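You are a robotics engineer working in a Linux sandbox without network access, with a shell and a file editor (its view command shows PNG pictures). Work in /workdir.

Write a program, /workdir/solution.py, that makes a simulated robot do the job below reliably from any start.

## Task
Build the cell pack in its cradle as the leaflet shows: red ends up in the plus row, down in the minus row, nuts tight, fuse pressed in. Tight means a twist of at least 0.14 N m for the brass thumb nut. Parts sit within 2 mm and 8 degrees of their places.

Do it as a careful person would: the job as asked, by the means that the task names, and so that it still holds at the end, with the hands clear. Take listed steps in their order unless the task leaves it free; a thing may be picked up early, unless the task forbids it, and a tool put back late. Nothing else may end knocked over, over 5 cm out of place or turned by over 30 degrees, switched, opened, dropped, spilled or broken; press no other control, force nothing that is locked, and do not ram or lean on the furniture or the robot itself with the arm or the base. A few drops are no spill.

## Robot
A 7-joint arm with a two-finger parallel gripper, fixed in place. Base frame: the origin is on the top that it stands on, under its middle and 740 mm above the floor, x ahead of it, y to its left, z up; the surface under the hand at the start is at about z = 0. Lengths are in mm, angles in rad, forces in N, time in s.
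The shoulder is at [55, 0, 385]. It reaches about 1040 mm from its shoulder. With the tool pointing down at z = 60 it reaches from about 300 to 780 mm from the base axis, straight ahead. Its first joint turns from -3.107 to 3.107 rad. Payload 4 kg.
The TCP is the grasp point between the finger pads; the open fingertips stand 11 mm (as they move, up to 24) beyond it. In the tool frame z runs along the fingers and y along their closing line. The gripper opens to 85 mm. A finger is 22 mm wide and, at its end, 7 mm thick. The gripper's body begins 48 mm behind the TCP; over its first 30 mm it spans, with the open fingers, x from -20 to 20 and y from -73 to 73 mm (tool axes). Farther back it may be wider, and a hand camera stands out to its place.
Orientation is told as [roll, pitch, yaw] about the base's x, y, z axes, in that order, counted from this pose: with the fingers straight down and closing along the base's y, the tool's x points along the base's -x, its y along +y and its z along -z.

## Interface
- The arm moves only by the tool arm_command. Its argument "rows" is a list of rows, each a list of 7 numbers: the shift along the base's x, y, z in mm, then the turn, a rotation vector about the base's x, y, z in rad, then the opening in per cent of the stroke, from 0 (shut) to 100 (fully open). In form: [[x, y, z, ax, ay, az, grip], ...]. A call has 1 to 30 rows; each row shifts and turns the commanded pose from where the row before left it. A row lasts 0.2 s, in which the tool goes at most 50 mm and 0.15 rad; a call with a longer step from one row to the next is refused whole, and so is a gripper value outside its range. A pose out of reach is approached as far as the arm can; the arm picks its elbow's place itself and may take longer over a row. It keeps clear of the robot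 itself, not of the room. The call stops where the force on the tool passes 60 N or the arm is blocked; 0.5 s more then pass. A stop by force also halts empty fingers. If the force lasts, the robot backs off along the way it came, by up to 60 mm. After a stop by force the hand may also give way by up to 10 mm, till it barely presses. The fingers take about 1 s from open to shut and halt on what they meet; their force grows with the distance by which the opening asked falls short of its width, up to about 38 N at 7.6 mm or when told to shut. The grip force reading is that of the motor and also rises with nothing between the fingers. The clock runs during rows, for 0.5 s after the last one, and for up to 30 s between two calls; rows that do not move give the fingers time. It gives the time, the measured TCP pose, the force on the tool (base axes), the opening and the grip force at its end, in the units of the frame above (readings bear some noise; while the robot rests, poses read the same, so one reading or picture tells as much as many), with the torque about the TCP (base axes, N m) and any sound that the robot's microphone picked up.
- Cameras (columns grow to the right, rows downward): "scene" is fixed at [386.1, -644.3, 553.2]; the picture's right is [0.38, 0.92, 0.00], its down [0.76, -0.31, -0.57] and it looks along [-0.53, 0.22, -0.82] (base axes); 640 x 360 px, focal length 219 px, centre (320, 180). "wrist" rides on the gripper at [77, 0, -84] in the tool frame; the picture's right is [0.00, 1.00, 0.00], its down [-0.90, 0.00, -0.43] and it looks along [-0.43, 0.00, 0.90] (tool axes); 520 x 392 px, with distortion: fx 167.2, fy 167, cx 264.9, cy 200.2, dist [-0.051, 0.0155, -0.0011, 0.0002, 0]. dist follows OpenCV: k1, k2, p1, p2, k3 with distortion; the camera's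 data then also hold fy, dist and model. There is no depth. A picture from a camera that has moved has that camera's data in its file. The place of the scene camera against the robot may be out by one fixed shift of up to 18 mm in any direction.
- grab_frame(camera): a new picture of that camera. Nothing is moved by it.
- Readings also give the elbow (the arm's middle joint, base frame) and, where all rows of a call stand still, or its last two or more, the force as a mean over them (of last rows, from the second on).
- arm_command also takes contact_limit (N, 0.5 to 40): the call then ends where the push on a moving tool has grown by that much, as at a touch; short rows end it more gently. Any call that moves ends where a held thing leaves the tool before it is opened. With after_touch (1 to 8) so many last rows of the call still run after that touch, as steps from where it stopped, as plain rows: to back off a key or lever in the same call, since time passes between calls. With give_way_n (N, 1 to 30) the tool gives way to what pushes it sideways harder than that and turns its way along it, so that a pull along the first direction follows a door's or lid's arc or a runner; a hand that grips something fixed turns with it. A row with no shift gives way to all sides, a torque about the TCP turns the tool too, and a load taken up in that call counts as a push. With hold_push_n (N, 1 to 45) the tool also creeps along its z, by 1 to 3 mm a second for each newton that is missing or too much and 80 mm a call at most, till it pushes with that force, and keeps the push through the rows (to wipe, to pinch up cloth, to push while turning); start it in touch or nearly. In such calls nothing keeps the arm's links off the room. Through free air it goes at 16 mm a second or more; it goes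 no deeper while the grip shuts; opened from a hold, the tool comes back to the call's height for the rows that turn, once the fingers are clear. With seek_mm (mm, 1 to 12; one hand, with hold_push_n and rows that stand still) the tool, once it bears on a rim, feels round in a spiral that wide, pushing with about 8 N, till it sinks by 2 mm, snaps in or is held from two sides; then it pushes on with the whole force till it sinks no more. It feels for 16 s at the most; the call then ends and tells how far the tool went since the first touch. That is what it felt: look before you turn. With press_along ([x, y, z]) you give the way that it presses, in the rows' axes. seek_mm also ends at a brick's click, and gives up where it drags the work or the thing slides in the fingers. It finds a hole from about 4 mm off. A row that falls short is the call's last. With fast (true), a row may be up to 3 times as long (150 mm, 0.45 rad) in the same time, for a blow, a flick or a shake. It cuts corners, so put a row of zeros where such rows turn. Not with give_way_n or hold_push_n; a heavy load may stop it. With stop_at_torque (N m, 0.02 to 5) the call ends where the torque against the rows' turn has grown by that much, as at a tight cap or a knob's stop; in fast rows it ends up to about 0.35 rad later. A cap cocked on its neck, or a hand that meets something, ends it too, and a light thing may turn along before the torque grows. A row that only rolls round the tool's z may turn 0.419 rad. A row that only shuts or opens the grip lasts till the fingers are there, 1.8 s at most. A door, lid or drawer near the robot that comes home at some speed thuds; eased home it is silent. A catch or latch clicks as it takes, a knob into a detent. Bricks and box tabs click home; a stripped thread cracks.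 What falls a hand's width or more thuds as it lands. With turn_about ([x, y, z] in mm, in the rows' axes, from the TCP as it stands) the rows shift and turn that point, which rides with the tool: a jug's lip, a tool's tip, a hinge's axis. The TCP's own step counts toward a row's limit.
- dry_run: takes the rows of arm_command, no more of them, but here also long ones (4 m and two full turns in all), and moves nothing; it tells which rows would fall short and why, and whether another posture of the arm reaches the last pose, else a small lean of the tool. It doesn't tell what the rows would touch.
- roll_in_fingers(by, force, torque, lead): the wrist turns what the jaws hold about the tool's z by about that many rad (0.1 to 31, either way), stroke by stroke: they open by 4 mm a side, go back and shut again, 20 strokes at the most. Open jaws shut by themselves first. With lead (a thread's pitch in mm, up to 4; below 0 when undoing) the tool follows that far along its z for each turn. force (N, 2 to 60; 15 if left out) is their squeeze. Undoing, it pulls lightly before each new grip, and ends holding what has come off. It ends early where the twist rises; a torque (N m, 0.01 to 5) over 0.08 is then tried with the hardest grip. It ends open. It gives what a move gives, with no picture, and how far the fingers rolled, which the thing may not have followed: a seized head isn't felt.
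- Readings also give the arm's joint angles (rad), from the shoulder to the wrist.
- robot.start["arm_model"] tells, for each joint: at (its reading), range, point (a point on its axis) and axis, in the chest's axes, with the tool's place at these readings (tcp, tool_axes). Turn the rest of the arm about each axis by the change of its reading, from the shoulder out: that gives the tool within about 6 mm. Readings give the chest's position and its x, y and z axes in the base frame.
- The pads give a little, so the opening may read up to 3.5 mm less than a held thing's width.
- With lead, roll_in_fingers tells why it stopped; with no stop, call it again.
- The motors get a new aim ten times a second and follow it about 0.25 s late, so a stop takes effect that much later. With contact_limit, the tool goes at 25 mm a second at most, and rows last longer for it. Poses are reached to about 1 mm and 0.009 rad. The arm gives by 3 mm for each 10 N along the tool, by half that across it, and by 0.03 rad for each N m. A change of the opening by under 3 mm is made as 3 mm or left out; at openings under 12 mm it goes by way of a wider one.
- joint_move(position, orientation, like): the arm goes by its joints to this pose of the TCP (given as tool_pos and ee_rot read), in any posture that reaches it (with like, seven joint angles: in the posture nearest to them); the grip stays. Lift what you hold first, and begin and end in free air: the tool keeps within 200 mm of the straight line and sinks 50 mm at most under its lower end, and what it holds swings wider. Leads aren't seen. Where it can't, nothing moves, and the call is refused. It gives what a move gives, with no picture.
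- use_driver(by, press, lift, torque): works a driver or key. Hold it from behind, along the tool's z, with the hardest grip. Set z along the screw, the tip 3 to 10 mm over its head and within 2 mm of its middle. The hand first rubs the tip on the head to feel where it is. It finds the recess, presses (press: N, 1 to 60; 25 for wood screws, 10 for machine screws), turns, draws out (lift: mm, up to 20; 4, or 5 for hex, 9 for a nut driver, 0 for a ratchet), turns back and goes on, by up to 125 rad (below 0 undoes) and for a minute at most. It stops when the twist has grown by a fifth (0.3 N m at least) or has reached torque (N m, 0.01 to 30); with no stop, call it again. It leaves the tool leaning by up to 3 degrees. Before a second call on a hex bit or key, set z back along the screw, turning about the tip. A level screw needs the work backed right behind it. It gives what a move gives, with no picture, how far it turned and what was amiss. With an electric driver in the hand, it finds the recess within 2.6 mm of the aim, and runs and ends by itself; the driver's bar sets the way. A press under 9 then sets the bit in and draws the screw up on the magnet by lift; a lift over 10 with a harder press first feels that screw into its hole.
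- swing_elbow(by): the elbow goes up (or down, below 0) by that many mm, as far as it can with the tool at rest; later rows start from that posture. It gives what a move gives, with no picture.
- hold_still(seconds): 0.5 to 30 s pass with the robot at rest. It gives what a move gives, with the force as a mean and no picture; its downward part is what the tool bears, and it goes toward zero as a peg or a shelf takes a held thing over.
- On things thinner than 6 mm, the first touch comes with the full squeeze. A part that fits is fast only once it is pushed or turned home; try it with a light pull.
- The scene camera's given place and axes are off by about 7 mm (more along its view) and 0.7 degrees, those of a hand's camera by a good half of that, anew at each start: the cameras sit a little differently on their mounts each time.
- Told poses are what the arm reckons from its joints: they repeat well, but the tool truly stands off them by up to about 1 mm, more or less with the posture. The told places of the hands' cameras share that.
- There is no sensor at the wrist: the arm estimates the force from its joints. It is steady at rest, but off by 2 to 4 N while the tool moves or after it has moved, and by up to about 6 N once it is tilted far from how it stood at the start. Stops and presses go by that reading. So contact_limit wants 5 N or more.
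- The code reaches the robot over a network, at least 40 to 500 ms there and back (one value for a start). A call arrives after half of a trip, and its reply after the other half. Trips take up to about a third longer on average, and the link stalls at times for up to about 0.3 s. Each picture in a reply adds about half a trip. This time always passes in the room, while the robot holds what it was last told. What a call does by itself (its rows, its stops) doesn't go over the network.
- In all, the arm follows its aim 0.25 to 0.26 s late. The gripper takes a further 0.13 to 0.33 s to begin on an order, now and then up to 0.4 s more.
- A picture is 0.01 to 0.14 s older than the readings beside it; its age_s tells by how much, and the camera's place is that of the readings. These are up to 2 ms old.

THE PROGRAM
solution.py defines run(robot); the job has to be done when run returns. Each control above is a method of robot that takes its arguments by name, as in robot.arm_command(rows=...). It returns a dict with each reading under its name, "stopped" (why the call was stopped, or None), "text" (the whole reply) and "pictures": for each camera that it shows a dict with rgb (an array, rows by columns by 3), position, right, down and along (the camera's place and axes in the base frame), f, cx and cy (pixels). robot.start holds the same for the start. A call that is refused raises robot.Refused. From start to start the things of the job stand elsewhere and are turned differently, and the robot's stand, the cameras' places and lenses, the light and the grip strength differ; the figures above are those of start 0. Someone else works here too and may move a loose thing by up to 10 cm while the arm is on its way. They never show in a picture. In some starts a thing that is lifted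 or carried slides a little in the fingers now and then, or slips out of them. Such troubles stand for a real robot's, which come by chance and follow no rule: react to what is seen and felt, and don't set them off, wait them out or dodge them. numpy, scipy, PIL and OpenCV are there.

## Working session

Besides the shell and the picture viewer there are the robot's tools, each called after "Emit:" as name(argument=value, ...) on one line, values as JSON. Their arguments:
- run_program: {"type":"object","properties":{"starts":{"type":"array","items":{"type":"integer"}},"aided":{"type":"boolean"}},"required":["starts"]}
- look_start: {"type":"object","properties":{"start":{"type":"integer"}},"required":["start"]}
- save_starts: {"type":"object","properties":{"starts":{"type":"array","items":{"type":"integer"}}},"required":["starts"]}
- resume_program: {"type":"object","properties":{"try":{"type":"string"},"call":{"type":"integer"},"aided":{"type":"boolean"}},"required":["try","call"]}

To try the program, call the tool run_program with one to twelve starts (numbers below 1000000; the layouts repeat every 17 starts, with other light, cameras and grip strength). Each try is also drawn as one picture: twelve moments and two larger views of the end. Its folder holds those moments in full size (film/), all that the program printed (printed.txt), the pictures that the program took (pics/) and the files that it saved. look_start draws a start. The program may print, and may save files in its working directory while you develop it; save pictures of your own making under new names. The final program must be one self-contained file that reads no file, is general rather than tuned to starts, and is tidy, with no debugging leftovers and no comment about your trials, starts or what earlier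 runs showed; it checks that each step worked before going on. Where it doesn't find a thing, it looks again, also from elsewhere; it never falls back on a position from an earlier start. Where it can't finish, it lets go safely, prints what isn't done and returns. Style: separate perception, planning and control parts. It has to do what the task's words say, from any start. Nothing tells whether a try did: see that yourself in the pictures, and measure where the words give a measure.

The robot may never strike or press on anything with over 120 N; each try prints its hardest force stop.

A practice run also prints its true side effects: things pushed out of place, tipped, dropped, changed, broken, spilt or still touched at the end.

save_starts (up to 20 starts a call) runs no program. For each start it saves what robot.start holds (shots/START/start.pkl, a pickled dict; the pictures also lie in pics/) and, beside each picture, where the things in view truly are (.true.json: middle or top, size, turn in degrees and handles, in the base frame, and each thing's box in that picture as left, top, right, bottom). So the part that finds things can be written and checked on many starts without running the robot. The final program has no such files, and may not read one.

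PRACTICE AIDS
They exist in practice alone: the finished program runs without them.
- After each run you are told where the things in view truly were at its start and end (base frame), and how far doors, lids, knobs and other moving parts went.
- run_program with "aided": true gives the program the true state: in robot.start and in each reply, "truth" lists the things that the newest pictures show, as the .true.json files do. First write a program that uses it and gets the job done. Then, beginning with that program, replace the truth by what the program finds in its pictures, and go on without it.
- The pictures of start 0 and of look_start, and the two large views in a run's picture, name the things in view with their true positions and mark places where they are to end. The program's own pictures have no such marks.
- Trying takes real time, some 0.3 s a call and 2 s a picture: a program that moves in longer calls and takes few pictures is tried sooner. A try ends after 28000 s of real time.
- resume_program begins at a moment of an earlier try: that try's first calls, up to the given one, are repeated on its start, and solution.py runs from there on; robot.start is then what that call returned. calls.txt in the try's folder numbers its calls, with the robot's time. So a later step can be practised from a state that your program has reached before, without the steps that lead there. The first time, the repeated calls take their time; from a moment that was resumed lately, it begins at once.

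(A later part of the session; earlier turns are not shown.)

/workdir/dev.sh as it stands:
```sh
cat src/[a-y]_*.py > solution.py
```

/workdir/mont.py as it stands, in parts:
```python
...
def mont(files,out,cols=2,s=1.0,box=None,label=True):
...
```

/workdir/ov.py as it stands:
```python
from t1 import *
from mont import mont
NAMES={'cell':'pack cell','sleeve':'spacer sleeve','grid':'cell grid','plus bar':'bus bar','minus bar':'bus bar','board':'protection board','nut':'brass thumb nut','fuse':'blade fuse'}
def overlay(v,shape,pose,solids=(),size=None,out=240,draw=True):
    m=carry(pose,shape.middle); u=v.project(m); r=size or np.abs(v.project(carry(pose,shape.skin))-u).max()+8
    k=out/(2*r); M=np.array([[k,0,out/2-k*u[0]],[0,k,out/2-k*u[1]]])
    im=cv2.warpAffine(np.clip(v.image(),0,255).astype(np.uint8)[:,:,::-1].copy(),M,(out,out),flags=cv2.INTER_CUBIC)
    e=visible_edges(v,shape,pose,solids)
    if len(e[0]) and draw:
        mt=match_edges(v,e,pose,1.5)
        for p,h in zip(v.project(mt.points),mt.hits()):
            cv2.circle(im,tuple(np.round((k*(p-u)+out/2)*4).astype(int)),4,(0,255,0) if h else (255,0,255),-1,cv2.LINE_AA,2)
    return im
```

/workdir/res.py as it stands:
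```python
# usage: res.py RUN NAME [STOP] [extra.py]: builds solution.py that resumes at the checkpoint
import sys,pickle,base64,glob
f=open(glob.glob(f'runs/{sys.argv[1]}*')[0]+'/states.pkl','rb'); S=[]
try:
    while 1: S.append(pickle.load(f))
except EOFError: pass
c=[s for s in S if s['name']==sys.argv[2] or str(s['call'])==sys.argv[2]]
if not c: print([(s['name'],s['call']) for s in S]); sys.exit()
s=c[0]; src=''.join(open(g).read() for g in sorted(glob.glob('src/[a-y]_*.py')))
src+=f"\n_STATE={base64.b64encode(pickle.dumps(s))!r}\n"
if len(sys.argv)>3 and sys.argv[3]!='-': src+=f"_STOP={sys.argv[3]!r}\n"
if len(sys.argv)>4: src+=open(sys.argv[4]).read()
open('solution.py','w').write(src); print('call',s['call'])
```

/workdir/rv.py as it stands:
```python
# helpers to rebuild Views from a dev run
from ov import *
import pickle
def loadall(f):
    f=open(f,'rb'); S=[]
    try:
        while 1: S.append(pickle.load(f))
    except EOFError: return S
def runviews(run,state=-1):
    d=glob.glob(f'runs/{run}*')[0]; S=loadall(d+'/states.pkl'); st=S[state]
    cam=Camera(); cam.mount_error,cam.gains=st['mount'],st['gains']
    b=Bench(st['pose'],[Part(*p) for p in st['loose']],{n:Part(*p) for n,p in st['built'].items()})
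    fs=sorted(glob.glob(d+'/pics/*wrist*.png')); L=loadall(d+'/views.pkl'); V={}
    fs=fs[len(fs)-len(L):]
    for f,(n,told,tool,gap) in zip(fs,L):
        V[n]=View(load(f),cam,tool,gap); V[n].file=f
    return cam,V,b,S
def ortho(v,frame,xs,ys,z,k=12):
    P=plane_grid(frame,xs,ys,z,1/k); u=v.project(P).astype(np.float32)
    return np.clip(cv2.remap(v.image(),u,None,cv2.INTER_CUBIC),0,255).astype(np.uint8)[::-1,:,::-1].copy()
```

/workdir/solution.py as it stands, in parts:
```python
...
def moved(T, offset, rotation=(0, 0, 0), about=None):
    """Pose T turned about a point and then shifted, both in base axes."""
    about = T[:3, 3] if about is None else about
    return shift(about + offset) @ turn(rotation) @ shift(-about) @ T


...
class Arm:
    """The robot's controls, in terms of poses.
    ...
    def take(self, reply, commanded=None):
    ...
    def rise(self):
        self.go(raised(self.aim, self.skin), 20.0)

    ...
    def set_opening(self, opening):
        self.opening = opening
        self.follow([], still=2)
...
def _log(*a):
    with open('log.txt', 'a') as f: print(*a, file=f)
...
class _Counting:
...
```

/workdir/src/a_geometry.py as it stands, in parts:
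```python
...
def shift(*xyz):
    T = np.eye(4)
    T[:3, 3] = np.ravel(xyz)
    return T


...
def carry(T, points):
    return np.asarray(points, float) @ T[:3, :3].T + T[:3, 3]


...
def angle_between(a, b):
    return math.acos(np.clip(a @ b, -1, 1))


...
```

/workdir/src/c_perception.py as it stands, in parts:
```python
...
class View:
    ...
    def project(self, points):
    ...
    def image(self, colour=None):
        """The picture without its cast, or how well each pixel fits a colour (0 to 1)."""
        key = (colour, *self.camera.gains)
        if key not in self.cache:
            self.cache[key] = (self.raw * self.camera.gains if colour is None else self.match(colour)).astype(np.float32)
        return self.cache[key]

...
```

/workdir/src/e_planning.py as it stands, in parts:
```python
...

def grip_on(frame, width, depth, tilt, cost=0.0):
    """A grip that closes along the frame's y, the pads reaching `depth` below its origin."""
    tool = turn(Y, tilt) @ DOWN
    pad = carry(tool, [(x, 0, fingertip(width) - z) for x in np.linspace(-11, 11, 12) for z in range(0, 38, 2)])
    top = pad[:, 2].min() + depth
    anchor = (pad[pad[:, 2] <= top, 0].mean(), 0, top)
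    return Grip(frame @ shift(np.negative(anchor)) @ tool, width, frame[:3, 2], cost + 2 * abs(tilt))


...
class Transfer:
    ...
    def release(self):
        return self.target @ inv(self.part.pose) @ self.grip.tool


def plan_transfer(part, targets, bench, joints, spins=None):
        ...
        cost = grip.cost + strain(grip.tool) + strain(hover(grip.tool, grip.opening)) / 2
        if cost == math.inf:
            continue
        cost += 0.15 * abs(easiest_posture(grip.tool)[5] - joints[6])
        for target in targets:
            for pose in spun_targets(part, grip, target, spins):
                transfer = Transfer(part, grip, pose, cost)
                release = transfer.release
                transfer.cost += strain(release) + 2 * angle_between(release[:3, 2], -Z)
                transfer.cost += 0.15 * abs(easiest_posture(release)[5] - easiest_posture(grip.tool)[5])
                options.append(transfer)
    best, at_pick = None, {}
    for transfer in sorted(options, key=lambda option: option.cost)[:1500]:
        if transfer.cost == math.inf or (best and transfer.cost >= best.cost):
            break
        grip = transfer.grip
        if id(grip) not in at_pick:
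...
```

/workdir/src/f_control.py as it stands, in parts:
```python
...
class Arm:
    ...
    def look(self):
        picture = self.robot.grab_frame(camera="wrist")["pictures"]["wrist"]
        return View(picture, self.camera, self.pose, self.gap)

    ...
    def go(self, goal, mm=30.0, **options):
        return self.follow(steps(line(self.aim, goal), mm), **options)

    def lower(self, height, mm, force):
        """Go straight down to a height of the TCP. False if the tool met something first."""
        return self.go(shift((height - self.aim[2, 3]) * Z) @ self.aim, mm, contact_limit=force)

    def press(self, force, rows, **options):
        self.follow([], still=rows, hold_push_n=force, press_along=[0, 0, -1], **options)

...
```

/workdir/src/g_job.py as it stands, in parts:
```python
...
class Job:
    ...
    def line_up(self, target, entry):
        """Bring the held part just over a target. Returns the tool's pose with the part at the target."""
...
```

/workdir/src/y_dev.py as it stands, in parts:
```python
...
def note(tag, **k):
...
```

```bash
cd /workdir && python3 - <<'EOF'
p='src/e_planning.py'; s=open(p).read()
s=s.replace("cost + 2 * abs(tilt))","cost + lean_cost(tilt))")
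s=s.replace("2 * angle_between(release[:3, 2], -Z)","lean_cost(angle_between(release[:3, 2], -Z))")
s=s.replace('''def grip_on(''','''def lean_cost(tilt):
    return 2 * abs(tilt) + tilt ** 2


def grip_on(''')
open(p,'w').write(s)
EOF
cat > x1.py <<'EOF'
def _ins(self, place, target):
    arm = self.arm
    tool = self.line_up(target, place.entry)
    seat = tool[2, 3]
    note("lined", arm=arm, goal=tool)
    arm.look()
    arm.lower(seat, 1.0, 5)
    note("touch", arm=arm, goal=tool)
    arm.look()
    if arm.height > seat + 4.5:
        arm.press(8, 5, seek_mm=2.0)
        note("seek", arm=arm, goal=tool)
        arm.look()
    arm.press(15, 8)
    note("press15", arm=arm, goal=tool)
    arm.look()
    arm.press(30, 8)
    note("press30", arm=arm, goal=tool)
    arm.look()
Job.insert = _ins
EOF
python3 res.py 012_start5 fuse - x1.py
```

```text
call 256
```

Emit:
resume_program(try="012_start5", call=256)

```text
start 5: the program ran to its end; ended at 776 s after 27 calls; force stops 0; side effects: none; picture: runs/013_start5/film.png
truly, at the start (base frame, mm): pack cell middle [269.0, 121.0, 33.0], turned -16.0 degrees; pack cell middle [194.0, 251.0, 43.0], turned 0.0 degrees; pack cell middle [236.0, 209.0, 43.0], turned 0.0 degrees; pack cell middle [82.0, 313.0, 43.0], turned 99.0 degrees; pack cell middle [524.0, 209.0, 43.0], turned 0.0 degrees; pack cell middle [664.0, 286.0, 43.0], turned -68.0 degrees; pack cell middle [499.0, 122.0, 33.0], turned 96.0 degrees; pack cell middle [566.0, 251.0, 43.0], turned 0.0 degrees; spacer sleeve middle [347.0, 137.0, 22.0], turned 99.0 degrees; bus bar middle [160.0, 450.0, 18.0], turned -175.0 degrees; spacer sleeve middle [489.0, 278.0, 32.0], turned -84.0 degrees; bus bar middle [166.0, 339.0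, 25.0], turned 67.0 degrees; cell grid middle [400.0, 391.0, 21.0], turned -54.0 degrees; protection board middle [555.0, 385.0, 23.0], turned -5.0 degrees; brass thumb nut middle [401.0, 316.0, 15.0], turned 117.0 degrees; brass thumb nut middle [521.0, 327.0, 15.0], turned 174.0 degrees
truly, at the end (base frame, mm): bus bar middle [380.0, 241.0, 89.0], turned -180.0 degrees; bus bar middle [380.0, 271.0, 89.0], turned 0.0 degrees; cell grid middle [380.0, 256.0, 78.0], turned 180.0 degrees; protection board middle [381.0, 256.0, 90.0], turned 0.0 degrees; brass thumb nut middle [322.0, 266.0, 94.0], turned -159.0 degrees; brass thumb nut middle [438.0, 255.0, 92.0], turned 142.0 degrees; blade fuse middle [380.0, 256.0, 98.0], turned 180.0 degrees; cell holder middle [380.0, 255.0, 53.0], turned 0.0 degrees; cell pack work board middle [380.0, 305.0, 13.0], turned 0.0 degrees; cell pack leaflet middle [380.0, 572.0, 133.0], turned 0.0 degrees; yellow lead middle [-1.0, 347.0, 7.0]
```

```bash
cd /workdir && cut -c1-330 runs/013_start5/log.txt; ls runs/013_start5/pics runs/013_start5/*.png | tr '\n' ' '
```

```text
inspect score 0.84 [0.2 -0.3 -0.4][-14 -13 24]

PLAN fuse [633.8 176.5 12.6] cost 6.59 tilt 0.70 0.87 twist 0.83 0.10 #262
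hover score 0.74 [0.4 0.3 -0.0][-0 0 15]
shut [-0.5 -0.4 -0.4][-1 -3 -0]  F[0.1 0.8 0.2] Tz -0.05 gap 19.2 t 734.7 #266 {'mean force': [-0.04, 0.84, 0.34]}
hand share 0.76 [-0.2 -0.6 -0.2][0 0 -0] #269
lined [0.3 -0.2 9.4][-4 -0 0]  F[2.6 0.6 0.8] Tz 0.38 gap 19.2 t 746.8 #271 
touch [0.4 0.2 7.4][-3 -2 -0] stopped in row 7: the force on the tool changed by as much as was asked; the commanded pos F[3.3 1.1 0.9] Tz 0.41 gap 19.2 t 749.3 #273 
seek [0.9 0.3 5.6][7 2 13]  F[2.7 0.1 6.7] Tz 0.35 gap 19.2 t 766.9 #275 {'mean force': [3.23, -1.19, 7.35], 'the tool went since the first touch': [0.5, 0.3, -1.4]}
press15 [0.8 0.2 4.1][10 1 3]  F[2.8 -1.8 14.7] Tz 0.36 gap 19.2 t 769.5 #277 {'mean force': [2.76, -1.67, 13.6]}
  SOUND snap #279
press30 [0.1 0.6 -0.1][26 -2 7]  F[-0.8 -6.6 31.0] Tz 0.3 gap 18.8 t 772.2 #279 {'mean force': [-0.41, -5.75, 26.92], 'heard': 'snap'}
after score 0.88 [0.9 0.4 -0.1][0 1 -4]
runs/013_start5/film.png runs/013_start5/ov0258_inspect.png runs/013_start5/ov0260_inspect.png runs/013_start5/ov0262_inspect.png runs/013_start5/ov0264_hover.png runs/013_start5/ov0269_hand.png runs/013_start5/ov0283_after.png  runs/013_start5/pics: 304_wrist.json 304_wrist.png 306_wrist.json 306_wrist.png 308_wrist.json 308_wrist.png 310_wrist.json 310_wrist.png 312_wrist.json 312_wrist.png 318_wrist.json 318_wrist.png 321_wrist.json 321_wrist.png 323_wrist.json 323_wrist.png 325_wrist.json 325_wrist.png 327_wrist.json 327_wrist.png 329_wrist.json 329_wrist.png 332_wrist.json 332_wrist.png 
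```

View /workdir/runs/013_start5/film.png

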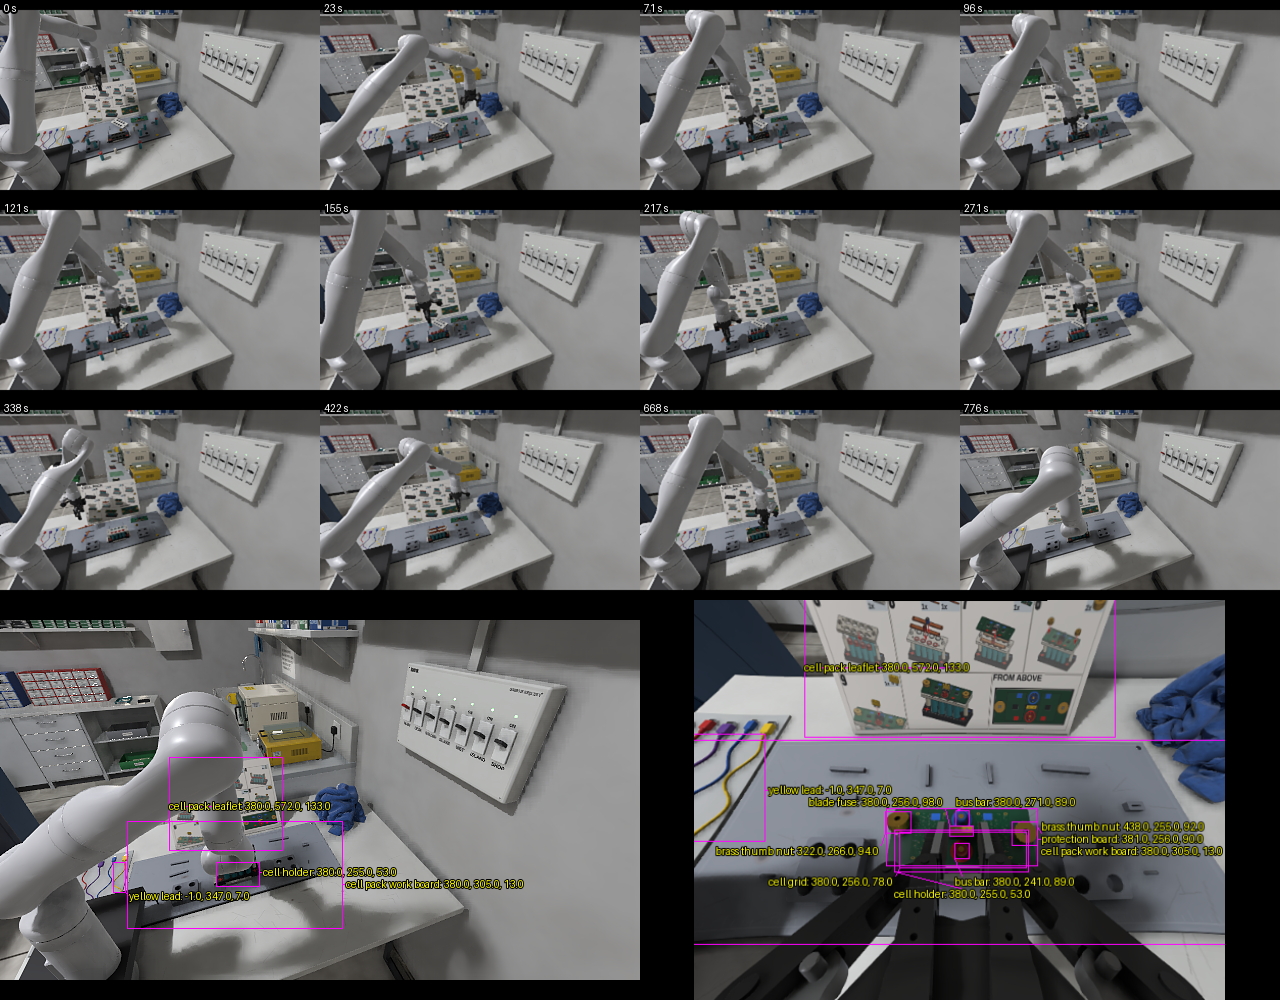

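```bash
cd /workdir && cat > t6.py <<'EOF'
from rv import *
cam,V,b,S=runviews(sys.argv[1])
ims=[]
for n in sorted(V)[int(sys.argv[2]):]:
    v=V[n]; u=v.project(carry(b.pose,[0,0,100])); r=36; k=320/(2*r)
    M=np.array([[k,0,160-k*u[0]],[0,k,160-k*u[1]]])
    im=cv2.warpAffine(np.clip(v.image()*1.7,0,255).astype(np.uint8)[:,:,::-1].copy(),M,(320,320),flags=cv2.INTER_CUBIC)
    cv2.putText(im,str(n),(3,14),0,.5,(0,255,255),1); ims.append(im)
mont(ims[:8],'v/a.png',4)
EOF
python3 t6.py 013 4
```

```text
(no output)
```

View /workdir/v/a.png

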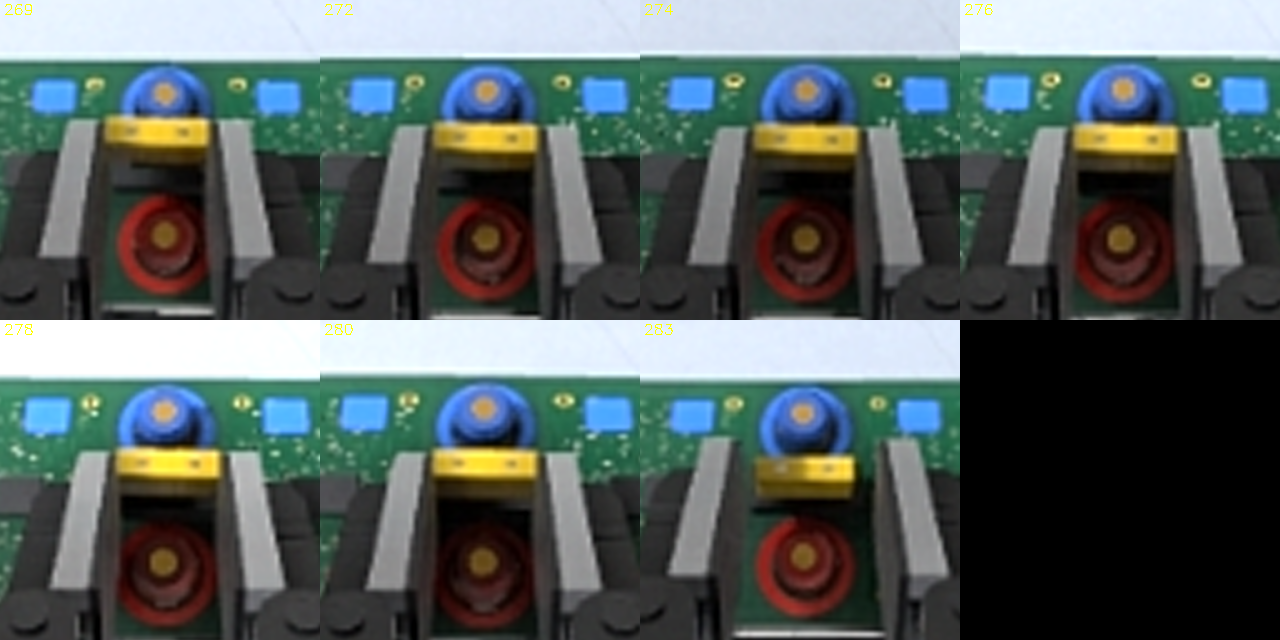

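```bash
cd /workdir && cat > x1.py <<'EOF'
def _ins(self, place, target):
    arm = self.arm
    tool = self.line_up(target, place.entry)
    seat = tool[2, 3]
    for dx, dy in [(0,0),(0,-.8),(0,.8),(0,-1.6),(0,1.6),(0,-2.4),(0,2.4),(-.8,0),(.8,0),(-1.6,0),(1.6,0),(-2.4,0),(2.4,0),(0,0)]:
        arm.go(shift(dx, dy, 16) @ tool, 5.0)
        arm.go(shift(dx, dy, 10) @ tool, 5.0)
        arm.lower(seat, 1.0, 7)
        note(f"\n{dx} {dy} touch", arm=arm, goal=tool)
        arm.press(7, 6)
        note("press7", arm=arm, goal=tool)
        arm.press(14, 6)
        note("press14", arm=arm, goal=tool)
        arm.look()
        arm.go(shift(8*Z) @ arm.aim, 3.0)
    arm.look()
Job.insert = _ins
EOF
python3 res.py 012_start5 fuse - x1.py
```

```text
call 256
```

Emit:
resume_program(try="012_start5", call=256)

```text
start 5: the program ran to its end; ended at 901 s after 117 calls; force stops 0; side effects: none; picture: runs/014_start5/film.png
truly, at the start (base frame, mm): pack cell middle [269.0, 121.0, 33.0], turned -16.0 degrees; pack cell middle [194.0, 251.0, 43.0], turned 0.0 degrees; pack cell middle [236.0, 209.0, 43.0], turned 0.0 degrees; pack cell middle [82.0, 313.0, 43.0], turned 99.0 degrees; pack cell middle [524.0, 209.0, 43.0], turned 0.0 degrees; pack cell middle [664.0, 286.0, 43.0], turned -68.0 degrees; pack cell middle [499.0, 122.0, 33.0], turned 96.0 degrees; pack cell middle [566.0, 251.0, 43.0], turned 0.0 degrees; spacer sleeve middle [347.0, 137.0, 22.0], turned 99.0 degrees; bus bar middle [160.0, 450.0, 18.0], turned -175.0 degrees; spacer sleeve middle [489.0, 278.0, 32.0], turned -84.0 degrees; bus bar middle [166.0, 339.0, 25.0], turned 67.0 degrees; cell grid middle [400.0, 391.0, 21.0], turned -54.0 degrees; protection board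 middle [555.0, 385.0, 23.0], turned -5.0 degrees; brass thumb nut middle [401.0, 316.0, 15.0], turned 117.0 degrees; brass thumb nut middle [521.0, 327.0, 15.0], turned 174.0 degrees
truly, at the end (base frame, mm): pack cell middle [415.0, 241.0, 49.0], turned -42.0 degrees; pack cell middle [369.0, 241.0, 49.0], turned 70.0 degrees; pack cell middle [346.0, 241.0, 49.0], turned 16.0 degrees; pack cell middle [392.0, 241.0, 49.0], turned 125.0 degrees; bus bar middle [381.0, 241.0, 89.0], turned -180.0 degrees; bus bar middle [381.0, 271.0, 89.0], turned 0.0 degrees; cell grid middle [381.0, 256.0, 78.0], turned 180.0 degrees; protection board middle [381.0, 256.0, 90.0], turned 0.0 degrees; brass thumb nut middle [322.0, 266.0, 94.0], turned -159.0 degrees; brass thumb nut middle [439.0, 255.0, 92.0], turned 142.0 degrees; blade fuse middle [380.0, 245.0, 99.0], turned 172.0 degrees; cell holder middle [381.0, 255.0, 53.0], turned 0.0 degrees; cell pack work board middle [380.0, 305.0, 13.0], turned 0.0 degrees; cell pack leaflet middle [380.0, 572.0, 133.0], turned 0.0 degrees; yellow lead middle [-1.0, 347.0, 7.0]
```

```bash
cd /workdir && sed 's/stopped in row.*commanded p[a-z]*/STOP/; s/Tz.*gap/gap/; s/ t [0-9.]* #.*//' runs/014_start5/log.txt | cut -c1-130
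```

```text
inspect score 0.84 [0.3 -0.3 -0.2][-29 -12 46]

PLAN fuse [633.9 176.4 12.6] cost 6.60 tilt 0.70 0.87 twist 0.83 0.10 #262
hover score 0.75 [0.1 0.3 -0.0][-0 0 4]
shut [-0.2 0.2 -0.3][2 2 -1]  F[2.0 0.8 0.1] gap 18.8
hand share 0.80 [-0.0 -0.4 0.0][2 0 -1] #269

0 0 touch [-0.3 -0.0 6.9][2 1 0] STOP F[2.1 0.4 2.4] gap 18.8
press7 [-0.3 -0.1 6.5][6 1 1]  F[2.2 0.1 7.0] gap 18.8
press14 [0.2 -0.0 4.5][13 -1 3]  F[1.8 -2.0 11.2] gap 18.8

0 -0.8 touch [-0.0 -0.7 6.4][2 -7 -4] STOP F[2.1 -0.1 0.8] gap 18.8
press7 [0.1 -0.7 6.0][2 -6 -4]  F[1.9 -0.2 6.8] gap 18.8
press14 [0.2 -0.9 3.7][9 -7 -2]  F[2.7 -3.1 14.8] gap 18.8

0 0.8 touch [-0.1 0.4 6.8][6 -3 6] STOP F[2.7 0.8 2.1] gap 18.8
press7 [-0.2 0.4 6.2][9 -3 5]  F[3.1 -0.5 6.6] gap 18.8
press14 [0.1 0.2 5.7][16 -5 6]  F[2.5 -2.2 13.7] gap 18.8

0 -1.6 touch [-0.3 -1.3 8.0][-0 1 -4] STOP F[0.3 0.5 1.0] gap 18.8
press7 [-0.4 -0.6 6.3][9 0 0]  F[1.9 0.0 6.4] gap 18.8
press14 [-0.1 -0.8 5.3][16 -3 -2]  F[3.0 -1.4 14.1] gap 18.8

0 1.6 touch [-0.1 0.6 6.7][4 3 -1] STOP F[0.8 1.2 2.6] gap 18.8
press7 [-0.1 0.8 6.4][2 1 -3]  F[1.9 0.5 5.7] gap 18.8
press14 [0.1 0.8 4.2][9 -2 -1]  F[1.2 -1.9 14.0] gap 18.8

0 -2.4 touch [-0.1 -1.9 8.0][-0 1 -1] STOP F[0.8 0.0 1.0] gap 18.8
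press7 [-0.2 -1.9 7.8][7 0 -2]  F[0.6 -1.2 8.0] gap 18.8
press14 [-0.2 -1.9 7.6][14 -0 -0]  F[0.5 -2.9 15.2] gap 18.8

0 2.4 touch [-0.1 2.2 7.2][-1 1 2] STOP F[1.3 0.4 2.7] gap 18.8
press7 [0.1 2.1 6.5][3 1 2]  F[0.7 0.5 7.6] gap 18.8
press14 [0.1 2.0 4.5][7 -0 3]  F[-0.2 -0.7 13.0] gap 18.8

-0.8 0 touch [-0.4 0.1 7.9][4 -6 -6] STOP F[2.1 1.1 1.0] gap 18.8
press7 [-0.6 0.4 7.9][-1 -4 -5]  F[1.5 -0.8 5.6] gap 18.8
press14 [-0.4 0.5 6.2][6 -6 -4]  F[1.4 -0.9 8.9] gap 18.8

0.8 0 touch [0.4 0.1 6.8][4 -4 3] STOP F[2.0 1.3 1.2] gap 18.8
press7 [0.4 0.1 6.3][8 -5 4]  F[2.0 0.0 6.2] gap 18.8
press14 [0.4 -0.3 4.4][14 -7 4]  F[0.4 -1.2 14.1] gap 18.8

-1.6 0 touch [-1.1 0.1 7.4][8 -1 -6] STOP F[1.7 -0.2 2.8] gap 18.8
press7 [-1.0 0.2 7.2][4 1 -5]  F[2.1 -1.6 7.0] gap 18.8
press14 [-0.2 -0.0 5.9][11 -4 -7]  F[2.0 -3.3 15.3] gap 18.8

1.6 0 touch [1.3 0.1 6.9][4 -3 -0] STOP F[0.8 -0.2 1.5] gap 18.8
press7 [1.3 0.1 6.4][9 -5 0]  F[1.2 -1.3 6.8] gap 18.8
press14 [0.9 -0.1 4.2][16 -6 3]  F[0.1 -4.1 13.9] gap 18.8

-2.4 0 touch [-1.9 0.4 8.0][-0 1 -5] STOP F[0.9 0.5 2.0] gap 18.8
press7 [-2.0 0.5 7.9][5 1 -5]  F[1.0 -0.5 6.5] gap 18.8
press14 [-2.0 0.4 7.7][11 1 -3]  F[0.6 -2.4 13.7] gap 18.8

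2.4 0 touch [2.7 0.1 7.6][7 -5 4] STOP F[3.2 0.2 0.6] gap 18.8
press7 [2.4 -0.0 7.0][8 6 7]  F[-0.4 -2.4 7.2] gap 18.8
press14 [2.2 -0.1 6.6][14 4 8]  F[-0.7 -4.0 13.9] gap 18.8

0 0 touch [-0.6 0.2 6.6][4 -5 -6] STOP F[2.7 0.6 1.6] gap 18.8
press7 [-0.6 0.1 6.3][7 -7 -5]  F[2.0 0.0 6.1] gap 18.8
press14 [-0.3 -0.1 4.4][13 -9 -5]  F[2.4 -1.3 13.4] gap 18.8
after score 0.07 [-0.0 -1.4 -0.1][1 0 -1]
```

```bash
cd /workdir
sed -n '/^25[0-3] /p' runs/012_start5/replies.txt | cut -c1-900; cat runs/012_start5/calls.txt | tail -12 | cut -c1-200
sh dev.sh; cat >> solution.py <<'EOF'
def run(robot):
    robot=_Counting(robot)
    arm=Arm(robot); arm.opening=arm.gap; g=arm.pose
    print(robot.start['text'][:900])
    arm.set_opening(0); note('shut',arm=arm,goal=g)
    for k in range(12):
        arm.go(moved(arm.aim,0*Z,-0.03*Z)); arm.take(robot.hold_still(seconds=0.6)); note('turn',arm=arm,goal=g)
    arm.set_opening(30)
    for t in (0.2,0.3,0.45,0.7,1.2):
        arm.take(robot.roll_in_fingers(by=3,force=15,torque=t,lead=0.8)); note(f'roll{t}',arm=arm,goal=g); print(arm.reply['text'][:300])
    arm.rise(); arm.look()
EOF
```

```text
250 roll_in_fingers {'by': 8, 'force': 15, 'torque': 0.2, 'lead': 0.8} {'stopped': None, 'clock': 590.2, 'tool_pos': [439.1, 254.6, 116.8], 'ee_rot': [-0.002, -0.012, 2.845], 'contact_force': [-0.7, 2.0, -0.6], 'mean force': [-0.64, 2.03, -0.62], 'wrist_torque': [-0.16, -0.16, -0.18], 'finger_gap': 29.6, 'grip_force': 0.0, 'joint angles': [0.653, 0.756, 0.106, 1.817, -0.152, 0.583, -0.744], 'elbow': [293.1, 171.0, 690.9], 'fingers rolled': 7.994, 'strokes': 4}
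251 roll_in_fingers {'by': 8, 'force': 15, 'torque': 0.2, 'lead': 0.8} {'stopped': None, 'clock': 624.6, 'tool_pos': [439.1, 254.8, 116.0], 'ee_rot': [0.019, -0.004, 1.129], 'contact_force': [1.6, -0.8, -1.4], 'mean force': [1.58, -0.7, -1.49], 'wrist_torque': [0.15, 0.06, 0.02], 'finger_gap': 30.4, 'grip_force': 0.1, 'joint angles': [0.941, 0.817, 0.56, 1.829, -0.67, 0.705, -2.0], 'elbow': [247.0, 246.0, 670.1], 'fingers rolled': 7.994, 'strokes': 4}
252 roll_in_fingers {'by': 8, 'force': 15, 'torque': 0.2, 'lead': 0.8} {'stopped': None, 'clock': 668.2, 'tool_pos': [438.9, 254.7, 114.1], 'ee_rot': [0.0, -0.032, 2.541], 'contact_force': [1.2, 1.5, -2.1], 'mean force': [1.2, 1.27, -1.95], 'wrist_torque': [-0.16, 0.2, -0.05], 'finger_gap': 29.6, 'grip_force': 0.1, 'joint angles': [0.691, 0.766, 0.185, 1.815, -0.281, 0.6, -0.922], 'elbow': [289.0, 182.0, 686.9], 'fingers rolled': 7.994, 'strokes': 4}
253 roll_in_fingers {'by': 8, 'force': 15, 'torque': 0.2, 'lead': 0.8} {'stopped': 'the twist at the wrist rose to the torque asked for', 'clock': 707.0, 'tool_pos': [438.9, 254.7, 113.8], 'ee_rot': [-0.01, -0.031, 2.869], 'contact_force': [1.2, 1.2, -1.8], 'mean force': [1.27, 1.2, -1.79], 'wrist_torque': [0.11, -0.04, -0.07], 'finger_gap': 28.4, 'grip_force': 0.0, 'joint angles': [0.635, 0.764, 0.099, 1.812, -0.18, 0.588, -0.684], 'elbow': [298.0, 169.0, 688.0], 'fingers rolled': 5.76, 'strokes': 5}
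245 507.4 s grab_frame
246 508.6 s arm_command
247 509.5 s arm_command
248 512.7 s arm_command
249 546.8 s roll_in_fingers
250 590.2 s roll_in_fingers
251 624.6 s roll_in_fingers
252 668.2 s roll_in_fingers
253 707.0 s roll_in_fingers
254 708.3 s arm_command
255 709.6 s arm_command
256 709.8 s grab_frame
```

Emit:
resume_program(try="012_start5", call=253)

```text
start 5: the program ran to its end; ended at 831 s after 33 calls; force stops 0; side effects: none; picture: runs/015_start5/film.png
truly, at the start (base frame, mm): pack cell middle [269.0, 121.0, 33.0], turned -16.0 degrees; pack cell middle [194.0, 251.0, 43.0], turned 0.0 degrees; pack cell middle [236.0, 209.0, 43.0], turned 0.0 degrees; pack cell middle [82.0, 313.0, 43.0], turned 99.0 degrees; pack cell middle [524.0, 209.0, 43.0], turned 0.0 degrees; pack cell middle [664.0, 286.0, 43.0], turned -68.0 degrees; pack cell middle [499.0, 122.0, 33.0], turned 96.0 degrees; pack cell middle [566.0, 251.0, 43.0], turned 0.0 degrees; spacer sleeve middle [347.0, 137.0, 22.0], turned 99.0 degrees; bus bar middle [160.0, 450.0, 18.0], turned -175.0 degrees; spacer sleeve middle [489.0, 278.0, 32.0], turned -84.0 degrees; bus bar middle [166.0, 339.0, 25.0], turned 67.0 degrees; cell grid middle [400.0, 391.0, 21.0], turned -54.0 degrees; protection board middle [555.0, 385.0, 23.0], turned -5.0 degrees; brass thumb nut middle [401.0, 316.0, 15.0], turned 117.0 degrees; brass thumb nut middle [521.0, 327.0, 15.0], turned 174.0 degrees
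truly, at the end (base frame, mm): pack cell middle [415.0, 240.0, 49.0], turned -43.0 degrees; pack cell middle [369.0, 240.0, 49.0], turned 70.0 degrees; pack cell middle [346.0, 240.0, 49.0], turned 15.0 degrees; pack cell middle [392.0, 240.0, 49.0], turned 124.0 degrees; bus bar middle [380.0, 240.0, 89.0], turned 180.0 degrees; bus bar middle [381.0, 271.0, 89.0], turned -1.0 degrees; cell grid middle [380.0, 255.0, 78.0], turned 179.0 degrees; protection board middle [381.0, 255.0, 90.0], turned -1.0 degrees; brass thumb nut middle [322.0, 266.0, 94.0], turned -160.0 degrees; brass thumb nut middle [438.0, 254.0, 92.0], turned 98.0 degrees; blade fuse middle [634.0, 176.0, 13.0], turned -165.0 degrees; cell holder middle [380.0, 255.0, 53.0], turned -1.0 degrees; cell pack work board middle [380.0, 305.0, 13.0], turned 0.0 degrees; cell pack leaflet middle [380.0, 572.0, 133.0], turned 0.0 degrees
clock: 707.0
tool_pos: [439.0, 254.8, 113.7]
ee_rot: [-0.01, -0.032, 2.869]
contact_force: [1.2, 1.2, -1.8]
mean force: [1.27, 1.2, -1.79]
wrist_torque: [0.11, -0.04, -0.07]
finger_gap: 28.4
grip_force: 0.1
joint angles: [0.635, 0.764, 0.099, 1.812, -0.18, 0.588, -0.684]
elbow: [298.0, 169.0, 687.9]
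chest position: [0.1, 0.2, 384.9]
chest axes: [[1.0, 0.0, 0.0], [0.0, 1.0, 0.0], [0.0, 0.0, 1.0]]
fingers rolled: 5.76
strokes: 5
stopped: the twist at the wrist rose to the torque asked for
clock: 748.6
tool_pos: [439.0, 254.1, 113.7]
ee_rot: [-0.005, -0.028, 2.487]
contact_force: [1.2, 1.0, -1.2]
mean force: [1.23, 0.96, -1.2]
wrist_torque: [-0.04, 0.09, -0.1]
finger_gap: 28.4
grip_force: 0.1
joint angles: [0.702, 0.764, 0.199, 1.824, -0.304, 0.588, -0.955]
elbow: [286.9, 184.0, 687.0
clock: 761.2
tool_pos: [438.3, 254.2, 113.7]
ee_rot: [-0.005, -0.03, 2.409]
contact_force: [0.7, 1.3, -1.2]
mean force: [0.72, 1.37, -1.07]
wrist_torque: [-0.05, 0.12, -0.18]
finger_gap: 28.8
grip_force: 0.1
joint angles: [0.716, 0.764, 0.22, 1.829, -0.328, 0.588, -1.011]
elbow: [284.0, 186.9, 687.0
clock: 773.8
tool_pos: [438.4, 253.9, 113.5]
ee_rot: [-0.003, -0.03, 2.185]
contact_force: [1.3, 3.3, -0.9]
mean force: [1.11, 3.25, -0.93]
wrist_torque: [-0.45, 0.16, -0.01]
finger_gap: 28.8
grip_force: 0.1
joint angles: [0.75, 0.768, 0.276, 1.836, -0.401, 0.593, -1.168]
elbow: [278.9, 196.1, 685.9
clock: 811.3
tool_pos: [438.8, 253.3, 113.7]
ee_rot: [-0.016, -0.033, 2.716]
contact_force: [1.6, 0.9, -1.8]
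mean force: [1.45, 0.86, -1.8]
wrist_torque: [0.04, 0.25, -0.05]
finger_gap: 28.4
grip_force: 0.0
joint angles: [0.651, 0.761, 0.136, 1.824, -0.239, 0.579, -0.778]
elbow: [295.0, 171.9, 688.9
clock: 829.6
tool_pos: [438.5, 252.8, 113.7]
ee_rot: [0.021, -0.035, 1.81]
contact_force: [1.2, 1.5, -1.9]
mean force: [1.28, 1.8, -1.75]
wrist_torque: [-0.08, 0.15, -0.08]
finger_gap: 29.6
grip_force: 0.0
joint angles: [0.803, 0.784, 0.37, 1.829, -0.513, 0.639, -1.438]
elbow: [270.9, 210.9, 680.9]
```

```bash
cd /workdir && cut -c1-260 runs/015_start5/log.txt; cat runs/015_start5/printed.txt | cut -c1-400 | head -30
```

```text
shut [0.0 0.0 0.0][0 -2 -0]  F[1.3 1.1 -1.7] Tz -0.08 gap 18.4 t 708.7 #1 {'mean force': [1.29, 1.13, -1.72]}
turn [0.0 -0.1 0.0][-1 -3 -26]  F[1.2 0.3 -2.0] Tz 0.02 gap 18.4 t 710.9 #3 {'mean force': [1.31, 0.23, -1.98]}
turn [0.0 -0.2 0.0][-1 -2 -55]  F[1.5 1.2 0.2] Tz 0.05 gap 18.4 t 713.1 #5 {'mean force': [1.6, 1.21, 0.21]}
turn [0.0 -0.3 0.0][-1 -2 -91]  F[0.6 0.3 -1.0] Tz 0.06 gap 18.4 t 715.3 #7 {'mean force': [0.58, 0.29, -1.01]}
turn [-0.1 -0.3 0.0][-1 -2 -117]  F[0.9 0.2 -0.4] Tz 0.08 gap 18.4 t 717.6 #9 {'mean force': [0.9, 0.12, -0.28]}
turn [-0.1 -0.4 0.0][-2 -2 -146]  F[0.2 -0.1 0.2] Tz 0.1 gap 18.4 t 719.8 #11 {'mean force': [0.26, -0.16, 0.21]}
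turn [-0.1 -0.5 0.0][-2 -2 -176]  F[-0.1 0.7 -0.4] Tz 0.04 gap 18.4 t 722.0 #13 {'mean force': [-0.08, 0.71, -0.32]}
turn [-0.1 -0.5 0.0][-2 -1 -207]  F[-0.3 0.1 -0.7] Tz 0.02 gap 18.4 t 724.2 #15 {'mean force': [-0.45, -0.03, -0.6]}
turn [-0.2 -0.8 0.2][-4 -2 -234]  F[0.6 0.3 0.1] Tz 0.05 gap 18.4 t 726.4 #17 {'mean force': [0.63, 0.25, -0.12]}
turn [-0.2 -0.6 0.2][-5 0 -267]  F[0.2 -2.6 -0.7] Tz 0.05 gap 18.4 t 728.6 #19 {'mean force': [0.15, -2.69, -0.77]}
turn [-0.2 -0.5 0.2][-2 -1 -297]  F[0.6 -2.1 -0.8] Tz 0.06 gap 18.8 t 730.9 #21 {'mean force': [0.7, -1.97, -0.87]}
turn [-0.2 -0.7 0.1][-2 -1 -325]  F[0.0 -0.8 -1.6] Tz 0.08 gap 18.8 t 733.1 #23 {'mean force': [-0.17, -0.93, -1.48]}
turn [-0.2 -0.5 0.2][-4 -2 -352]  F[-0.5 -2.1 -1.5] Tz 0.09 gap 18.8 t 735.3 #25 {'mean force': [-0.37, -2.1, -1.83]}
roll0.2 [0.0 -0.7 0.0][-6 -1 -382] the twist at the wrist rose to the torque asked for F[1.2 1.0 -1.2] Tz -0.1 gap 28.4 t 748.6 #27 {'mean force': [1.23, 0.96, -1.2], 'fingers rolled': 0.017, 'strokes': 2}
roll0.3 [-0.7 -0.6 0.0][-5 1 -460] the twist at the wrist rose to the torque asked for F[0.7 1.3 -1.2] Tz -0.18 gap 28.8 t 761.2 #28 {'mean force': [0.72, 1.37, -1.07], 'fingers rolled': 0.035, 'strokes': 2}
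roll0.45 [-0.6 -0.9 -0.2][-7 2 -684] the twist at the wrist rose to the torque asked for F[1.3 3.3 -0.9] Tz -0.01 gap 28.8 t 773.8 #29 {'mean force': [1.11, 3.25, -0.93], 'fingers rolled': 0.017, 'strokes': 2}
roll0.7 [-0.2 -1.5 0.0][6 -1 -153] it turns too hard, or the strokes slip, at about 0.54 N m F[1.6 0.9 -1.8] Tz -0.05 gap 28.4 t 811.3 #30 {'mean force': [1.45, 0.86, -1.8], 'fingers rolled': 2.286, 'strokes': 5}
roll1.2 [-0.5 -2.0 0.0][-20 26 -1058]  F[1.2 1.5 -1.9] Tz -0.08 gap 29.6 t 829.6 #31 {'mean force': [1.28, 1.8, -1.75], 'fingers rolled': 3.002, 'strokes': 3}
clock: 707.0
tool_pos: [439.0, 254.8, 113.7]
ee_rot: [-0.01, -0.032, 2.869]
contact_force: [1.2, 1.2, -1.8]
mean force: [1.27, 1.2, -1.79]
wrist_torque: [0.11, -0.04, -0.07]
finger_gap: 28.4
grip_force: 0.1
joint angles: [0.635, 0.764, 0.099, 1.812, -0.18, 0.588, -0.684]
elbow: [298.0, 169.0, 687.9]
chest position: [0.1, 0.2, 384.9]
chest axes: [[1.0, 0.0, 0.0], [0.0, 1.0, 0.0], [0.0, 0.0, 1.0]]
fingers rolled: 5.76
strokes: 5
stopped: the twist at the wrist rose to the torque asked for
clock: 748.6
tool_pos: [439.0, 254.1, 113.7]
ee_rot: [-0.005, -0.028, 2.487]
contact_force: [1.2, 1.0, -1.2]
mean force: [1.23, 0.96, -1.2]
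wrist_torque: [-0.04, 0.09, -0.1]
finger_gap: 28.4
grip_force: 0.1
joint angles: [0.702, 0.764, 0.199, 1.824, -0.304, 0.588, -0.955]
elbow: [286.9, 184.0, 687.0
clock: 761.2
tool_pos: [438.3, 254.2, 113.7]
ee_rot: [-0.005, -0.03, 2.409]
contact_force: [0.7, 1.3, -1.2]
mean force: [0.72, 1.37, -1.07]
```

```bash
cd /workdir && sh dev.sh; cat >> solution.py <<'EOF'
def run(robot):
    robot=_Counting(robot)
    arm=Arm(robot); arm.opening=arm.gap; g=arm.pose
    def tr():
        r=robot.grab_frame(camera='wrist'); t=r['truth']
        t=t['things'] if isinstance(t,dict) and 'things' in t else t
        _log('   ',[{k:v for k,v in x.items() if k not in('box','name','size')} for x in t if 'nut' in x['name'] and x['centre'][0]>400], [x.get('yaw') for x in t if x['name']=='cell holder'])
    tr()
    for by,t in ((8,0.1),(3,0.14),(3,0.2),(3,0.3),(3,0.3),(3,0.4),(-1,0.1),(-1,0.15),(-1,0.2),(-1,0.25),(-1,0.3),(-1,0.4)):
        arm.take(robot.roll_in_fingers(by=by,force=15,torque=t,lead=0.8*np.sign(by))); note(f'roll{by} {t}',arm=arm,goal=g); tr()
        if by<0 and not arm.stopped: break
    arm.opening=40; arm.rise(); arm.look()
EOF
```

```text
(no output)
```

Emit:
resume_program(try="012_start5", call=252, aided=true)

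```text
start 5: the program ran to its end; ended at 840 s after 25 calls; force stops 0; side effects: none; picture: runs/016_start5/film.png
truly, at the start (base frame, mm): pack cell middle [269.0, 121.0, 33.0], turned -16.0 degrees; pack cell middle [194.0, 251.0, 43.0], turned 0.0 degrees; pack cell middle [236.0, 209.0, 43.0], turned 0.0 degrees; pack cell middle [82.0, 313.0, 43.0], turned 99.0 degrees; pack cell middle [524.0, 209.0, 43.0], turned 0.0 degrees; pack cell middle [664.0, 286.0, 43.0], turned -68.0 degrees; pack cell middle [499.0, 122.0, 33.0], turned 96.0 degrees; pack cell middle [566.0, 251.0, 43.0], turned 0.0 degrees; spacer sleeve middle [347.0, 137.0, 22.0], turned 99.0 degrees; bus bar middle [160.0, 450.0, 18.0], turned -175.0 degrees; spacer sleeve middle [489.0, 278.0, 32.0], turned -84.0 degrees; bus bar middle [166.0, 339.0, 25.0], turned 67.0 degrees; cell grid middle [400.0, 391.0, 21.0], turned -54.0 degrees; protection board middle [555.0, 385.0, 23.0], turned -5.0 degrees; brass thumb nut middle [401.0, 316.0, 15.0], turned 117.0 degrees; brass thumb nut middle [521.0, 327.0, 15.0], turned 174.0 degrees
truly, at the end (base frame, mm): pack cell middle [415.0, 240.0, 49.0], turned -43.0 degrees; pack cell middle [369.0, 240.0, 49.0], turned 70.0 degrees; pack cell middle [346.0, 240.0, 49.0], turned 15.0 degrees; pack cell middle [392.0, 240.0, 49.0], turned 125.0 degrees; spacer sleeve middle [438.0, 254.0, 50.0], turned 133.0 degrees; bus bar middle [380.0, 240.0, 89.0], turned 180.0 degrees; cell grid middle [380.0, 255.0, 78.0], turned 179.0 degrees; protection board middle [381.0, 255.0, 90.0], turned -1.0 degrees; brass thumb nut middle [322.0, 266.0, 94.0], turned -159.0 degrees; brass thumb nut middle [438.0, 254.0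, 92.0], turned 177.0 degrees; blade fuse middle [634.0, 176.0, 13.0], turned -165.0 degrees; cell holder middle [380.0, 255.0, 53.0], turned 0.0 degrees; cell pack work board middle [380.0, 305.0, 13.0], turned 0.0 degrees; cell pack leaflet middle [380.0, 572.0, 133.0], turned 0.0 degrees
```

```bash
cd /workdir && sed "s/'mean force[^]]*]//" runs/016_start5/log.txt | cut -c1-260
```

```text
    [{'centre': [439.0, 255.0, 93.0], 'yaw': 124.0, 'tilt': 0, 'foot_top_z': [88.0, 98.0]}] [0.0]
roll8 0.1 [0.2 -0.2 -0.5][-37 33 -1413] the twist at the wrist rose to the torque asked for F[0.9 0.1 -2.0] Tz -0.18 gap 28.8 t 698.5 #2 {, 'fingers rolled': 4.939, 'strokes': 4}
    [{'centre': [439.0, 255.0, 92.0], 'yaw': 162.0, 'tilt': 0, 'foot_top_z': [87.0, 97.0]}] []
roll3 0.14 [0.4 0.1 -0.5][-48 37 -1795] the twist at the wrist rose to the torque asked for F[0.4 -0.2 0.8] Tz 0.0 gap 29.6 t 711.9 #4 {, 'fingers rolled': 0.297, 'strokes': 2}
    [{'centre': [439.0, 255.0, 92.0], 'yaw': 154.0, 'tilt': 0, 'foot_top_z': [87.0, 97.0]}] []
roll3 0.2 [0.5 0.1 -0.6][-50 37 -1990] the twist at the wrist rose to the torque asked for F[0.3 1.5 -1.0] Tz -0.11 gap 28.8 t 724.7 #6 {, 'fingers rolled': 0.035, 'strokes': 2}
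    [{'centre': [439.0, 255.0, 92.0], 'yaw': 144.0, 'tilt': 0, 'foot_top_z': [87.0, 97.0]}] []
roll3 0.3 [0.7 -0.1 -0.6][-59 37 -2278] the twist at the wrist rose to the torque asked for F[0.5 1.1 -0.7] Tz -0.02 gap 28.8 t 743.8 #8 {, 'fingers rolled': 0.035, 'strokes': 2}
    [{'centre': [439.0, 255.0, 92.0], 'yaw': 127.0, 'tilt': 0, 'foot_top_z': [87.0, 97.0]}] []
roll3 0.3 [0.2 -0.7 -0.8][-7 3 -267] the twist at the wrist rose to the torque asked for F[1.1 0.6 -2.4] Tz -0.14 gap 28.8 t 763.9 #10 {, 'fingers rolled': 0.017, 'strokes': 2}
    [{'centre': [439.0, 255.0, 92.0], 'yaw': 125.0, 'tilt': 0, 'foot_top_z': [87.0, 97.0]}] [0.0]
roll3 0.4 [-0.5 -0.7 -0.3][-2 1 -212] the twist at the wrist rose to the torque asked for F[0.8 0.3 0.0] Tz -0.14 gap 30.8 t 779.2 #12 {, 'fingers rolled': 0.785, 'strokes': 2}
    [{'centre': [438.0, 254.0, 92.0], 'yaw': 111.0, 'tilt': 0, 'foot_top_z': [87.0, 97.0]}] [-1.0]
roll-1 0.1 [-0.4 -0.8 -0.3][0 -0 -209] the twist at the wrist rose to the torque asked for F[1.0 1.5 -0.8] Tz -0.11 gap 28.8 t 791.6 #14 {, 'fingers rolled': 0.0, 'strokes': 2}
    [{'centre': [438.0, 254.0, 92.0], 'yaw': 112.0, 'tilt': 0, 'foot_top_z': [87.0, 97.0]}] [-1.0]
roll-1 0.15 [-0.1 -1.2 -0.3][-0 0 -176] the twist at the wrist rose to the torque asked for F[2.6 -0.1 -0.3] Tz 0.04 gap 28.8 t 804.1 #16 {, 'fingers rolled': -0.017, 'strokes': 2}
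    [{'centre': [438.0, 254.0, 92.0], 'yaw': 114.0, 'tilt': 0, 'foot_top_z': [87.0, 97.0]}] [-1.0]
roll-1 0.2 [-0.1 -1.2 -0.3][0 0 -122] the twist at the wrist rose to the torque asked for F[-0.1 -0.1 0.4] Tz -0.11 gap 28.8 t 816.6 #18 {, 'fingers rolled': -0.035, 'strokes': 2}
    [{'centre': [438.0, 254.0, 92.0], 'yaw': 117.0, 'tilt': 0, 'foot_top_z': [87.0, 97.0]}] []
roll-1 0.25 [-0.3 -1.0 -0.3][-0 0 -40] the twist at the wrist rose to the torque asked for F[-0.3 0.9 -0.9] Tz -0.21 gap 28.8 t 829.2 #20 {, 'fingers rolled': -0.035, 'strokes': 2}
    [{'centre': [438.0, 254.0, 92.0], 'yaw': 122.0, 'tilt': 0, 'foot_top_z': [87.0, 97.0]}] []
roll-1 0.3 [-0.2 -1.1 -0.2][22 -19 962]  F[1.0 0.6 -0.9] Tz -0.09 gap 28.8 t 837.5 #22 {, 'fingers rolled': -0.995, 'strokes': 1}
    [{'centre': [438.0, 254.0, 92.0], 'yaw': 177.0, 'tilt': 0, 'foot_top_z': [87.0, 97.0]}] []
```

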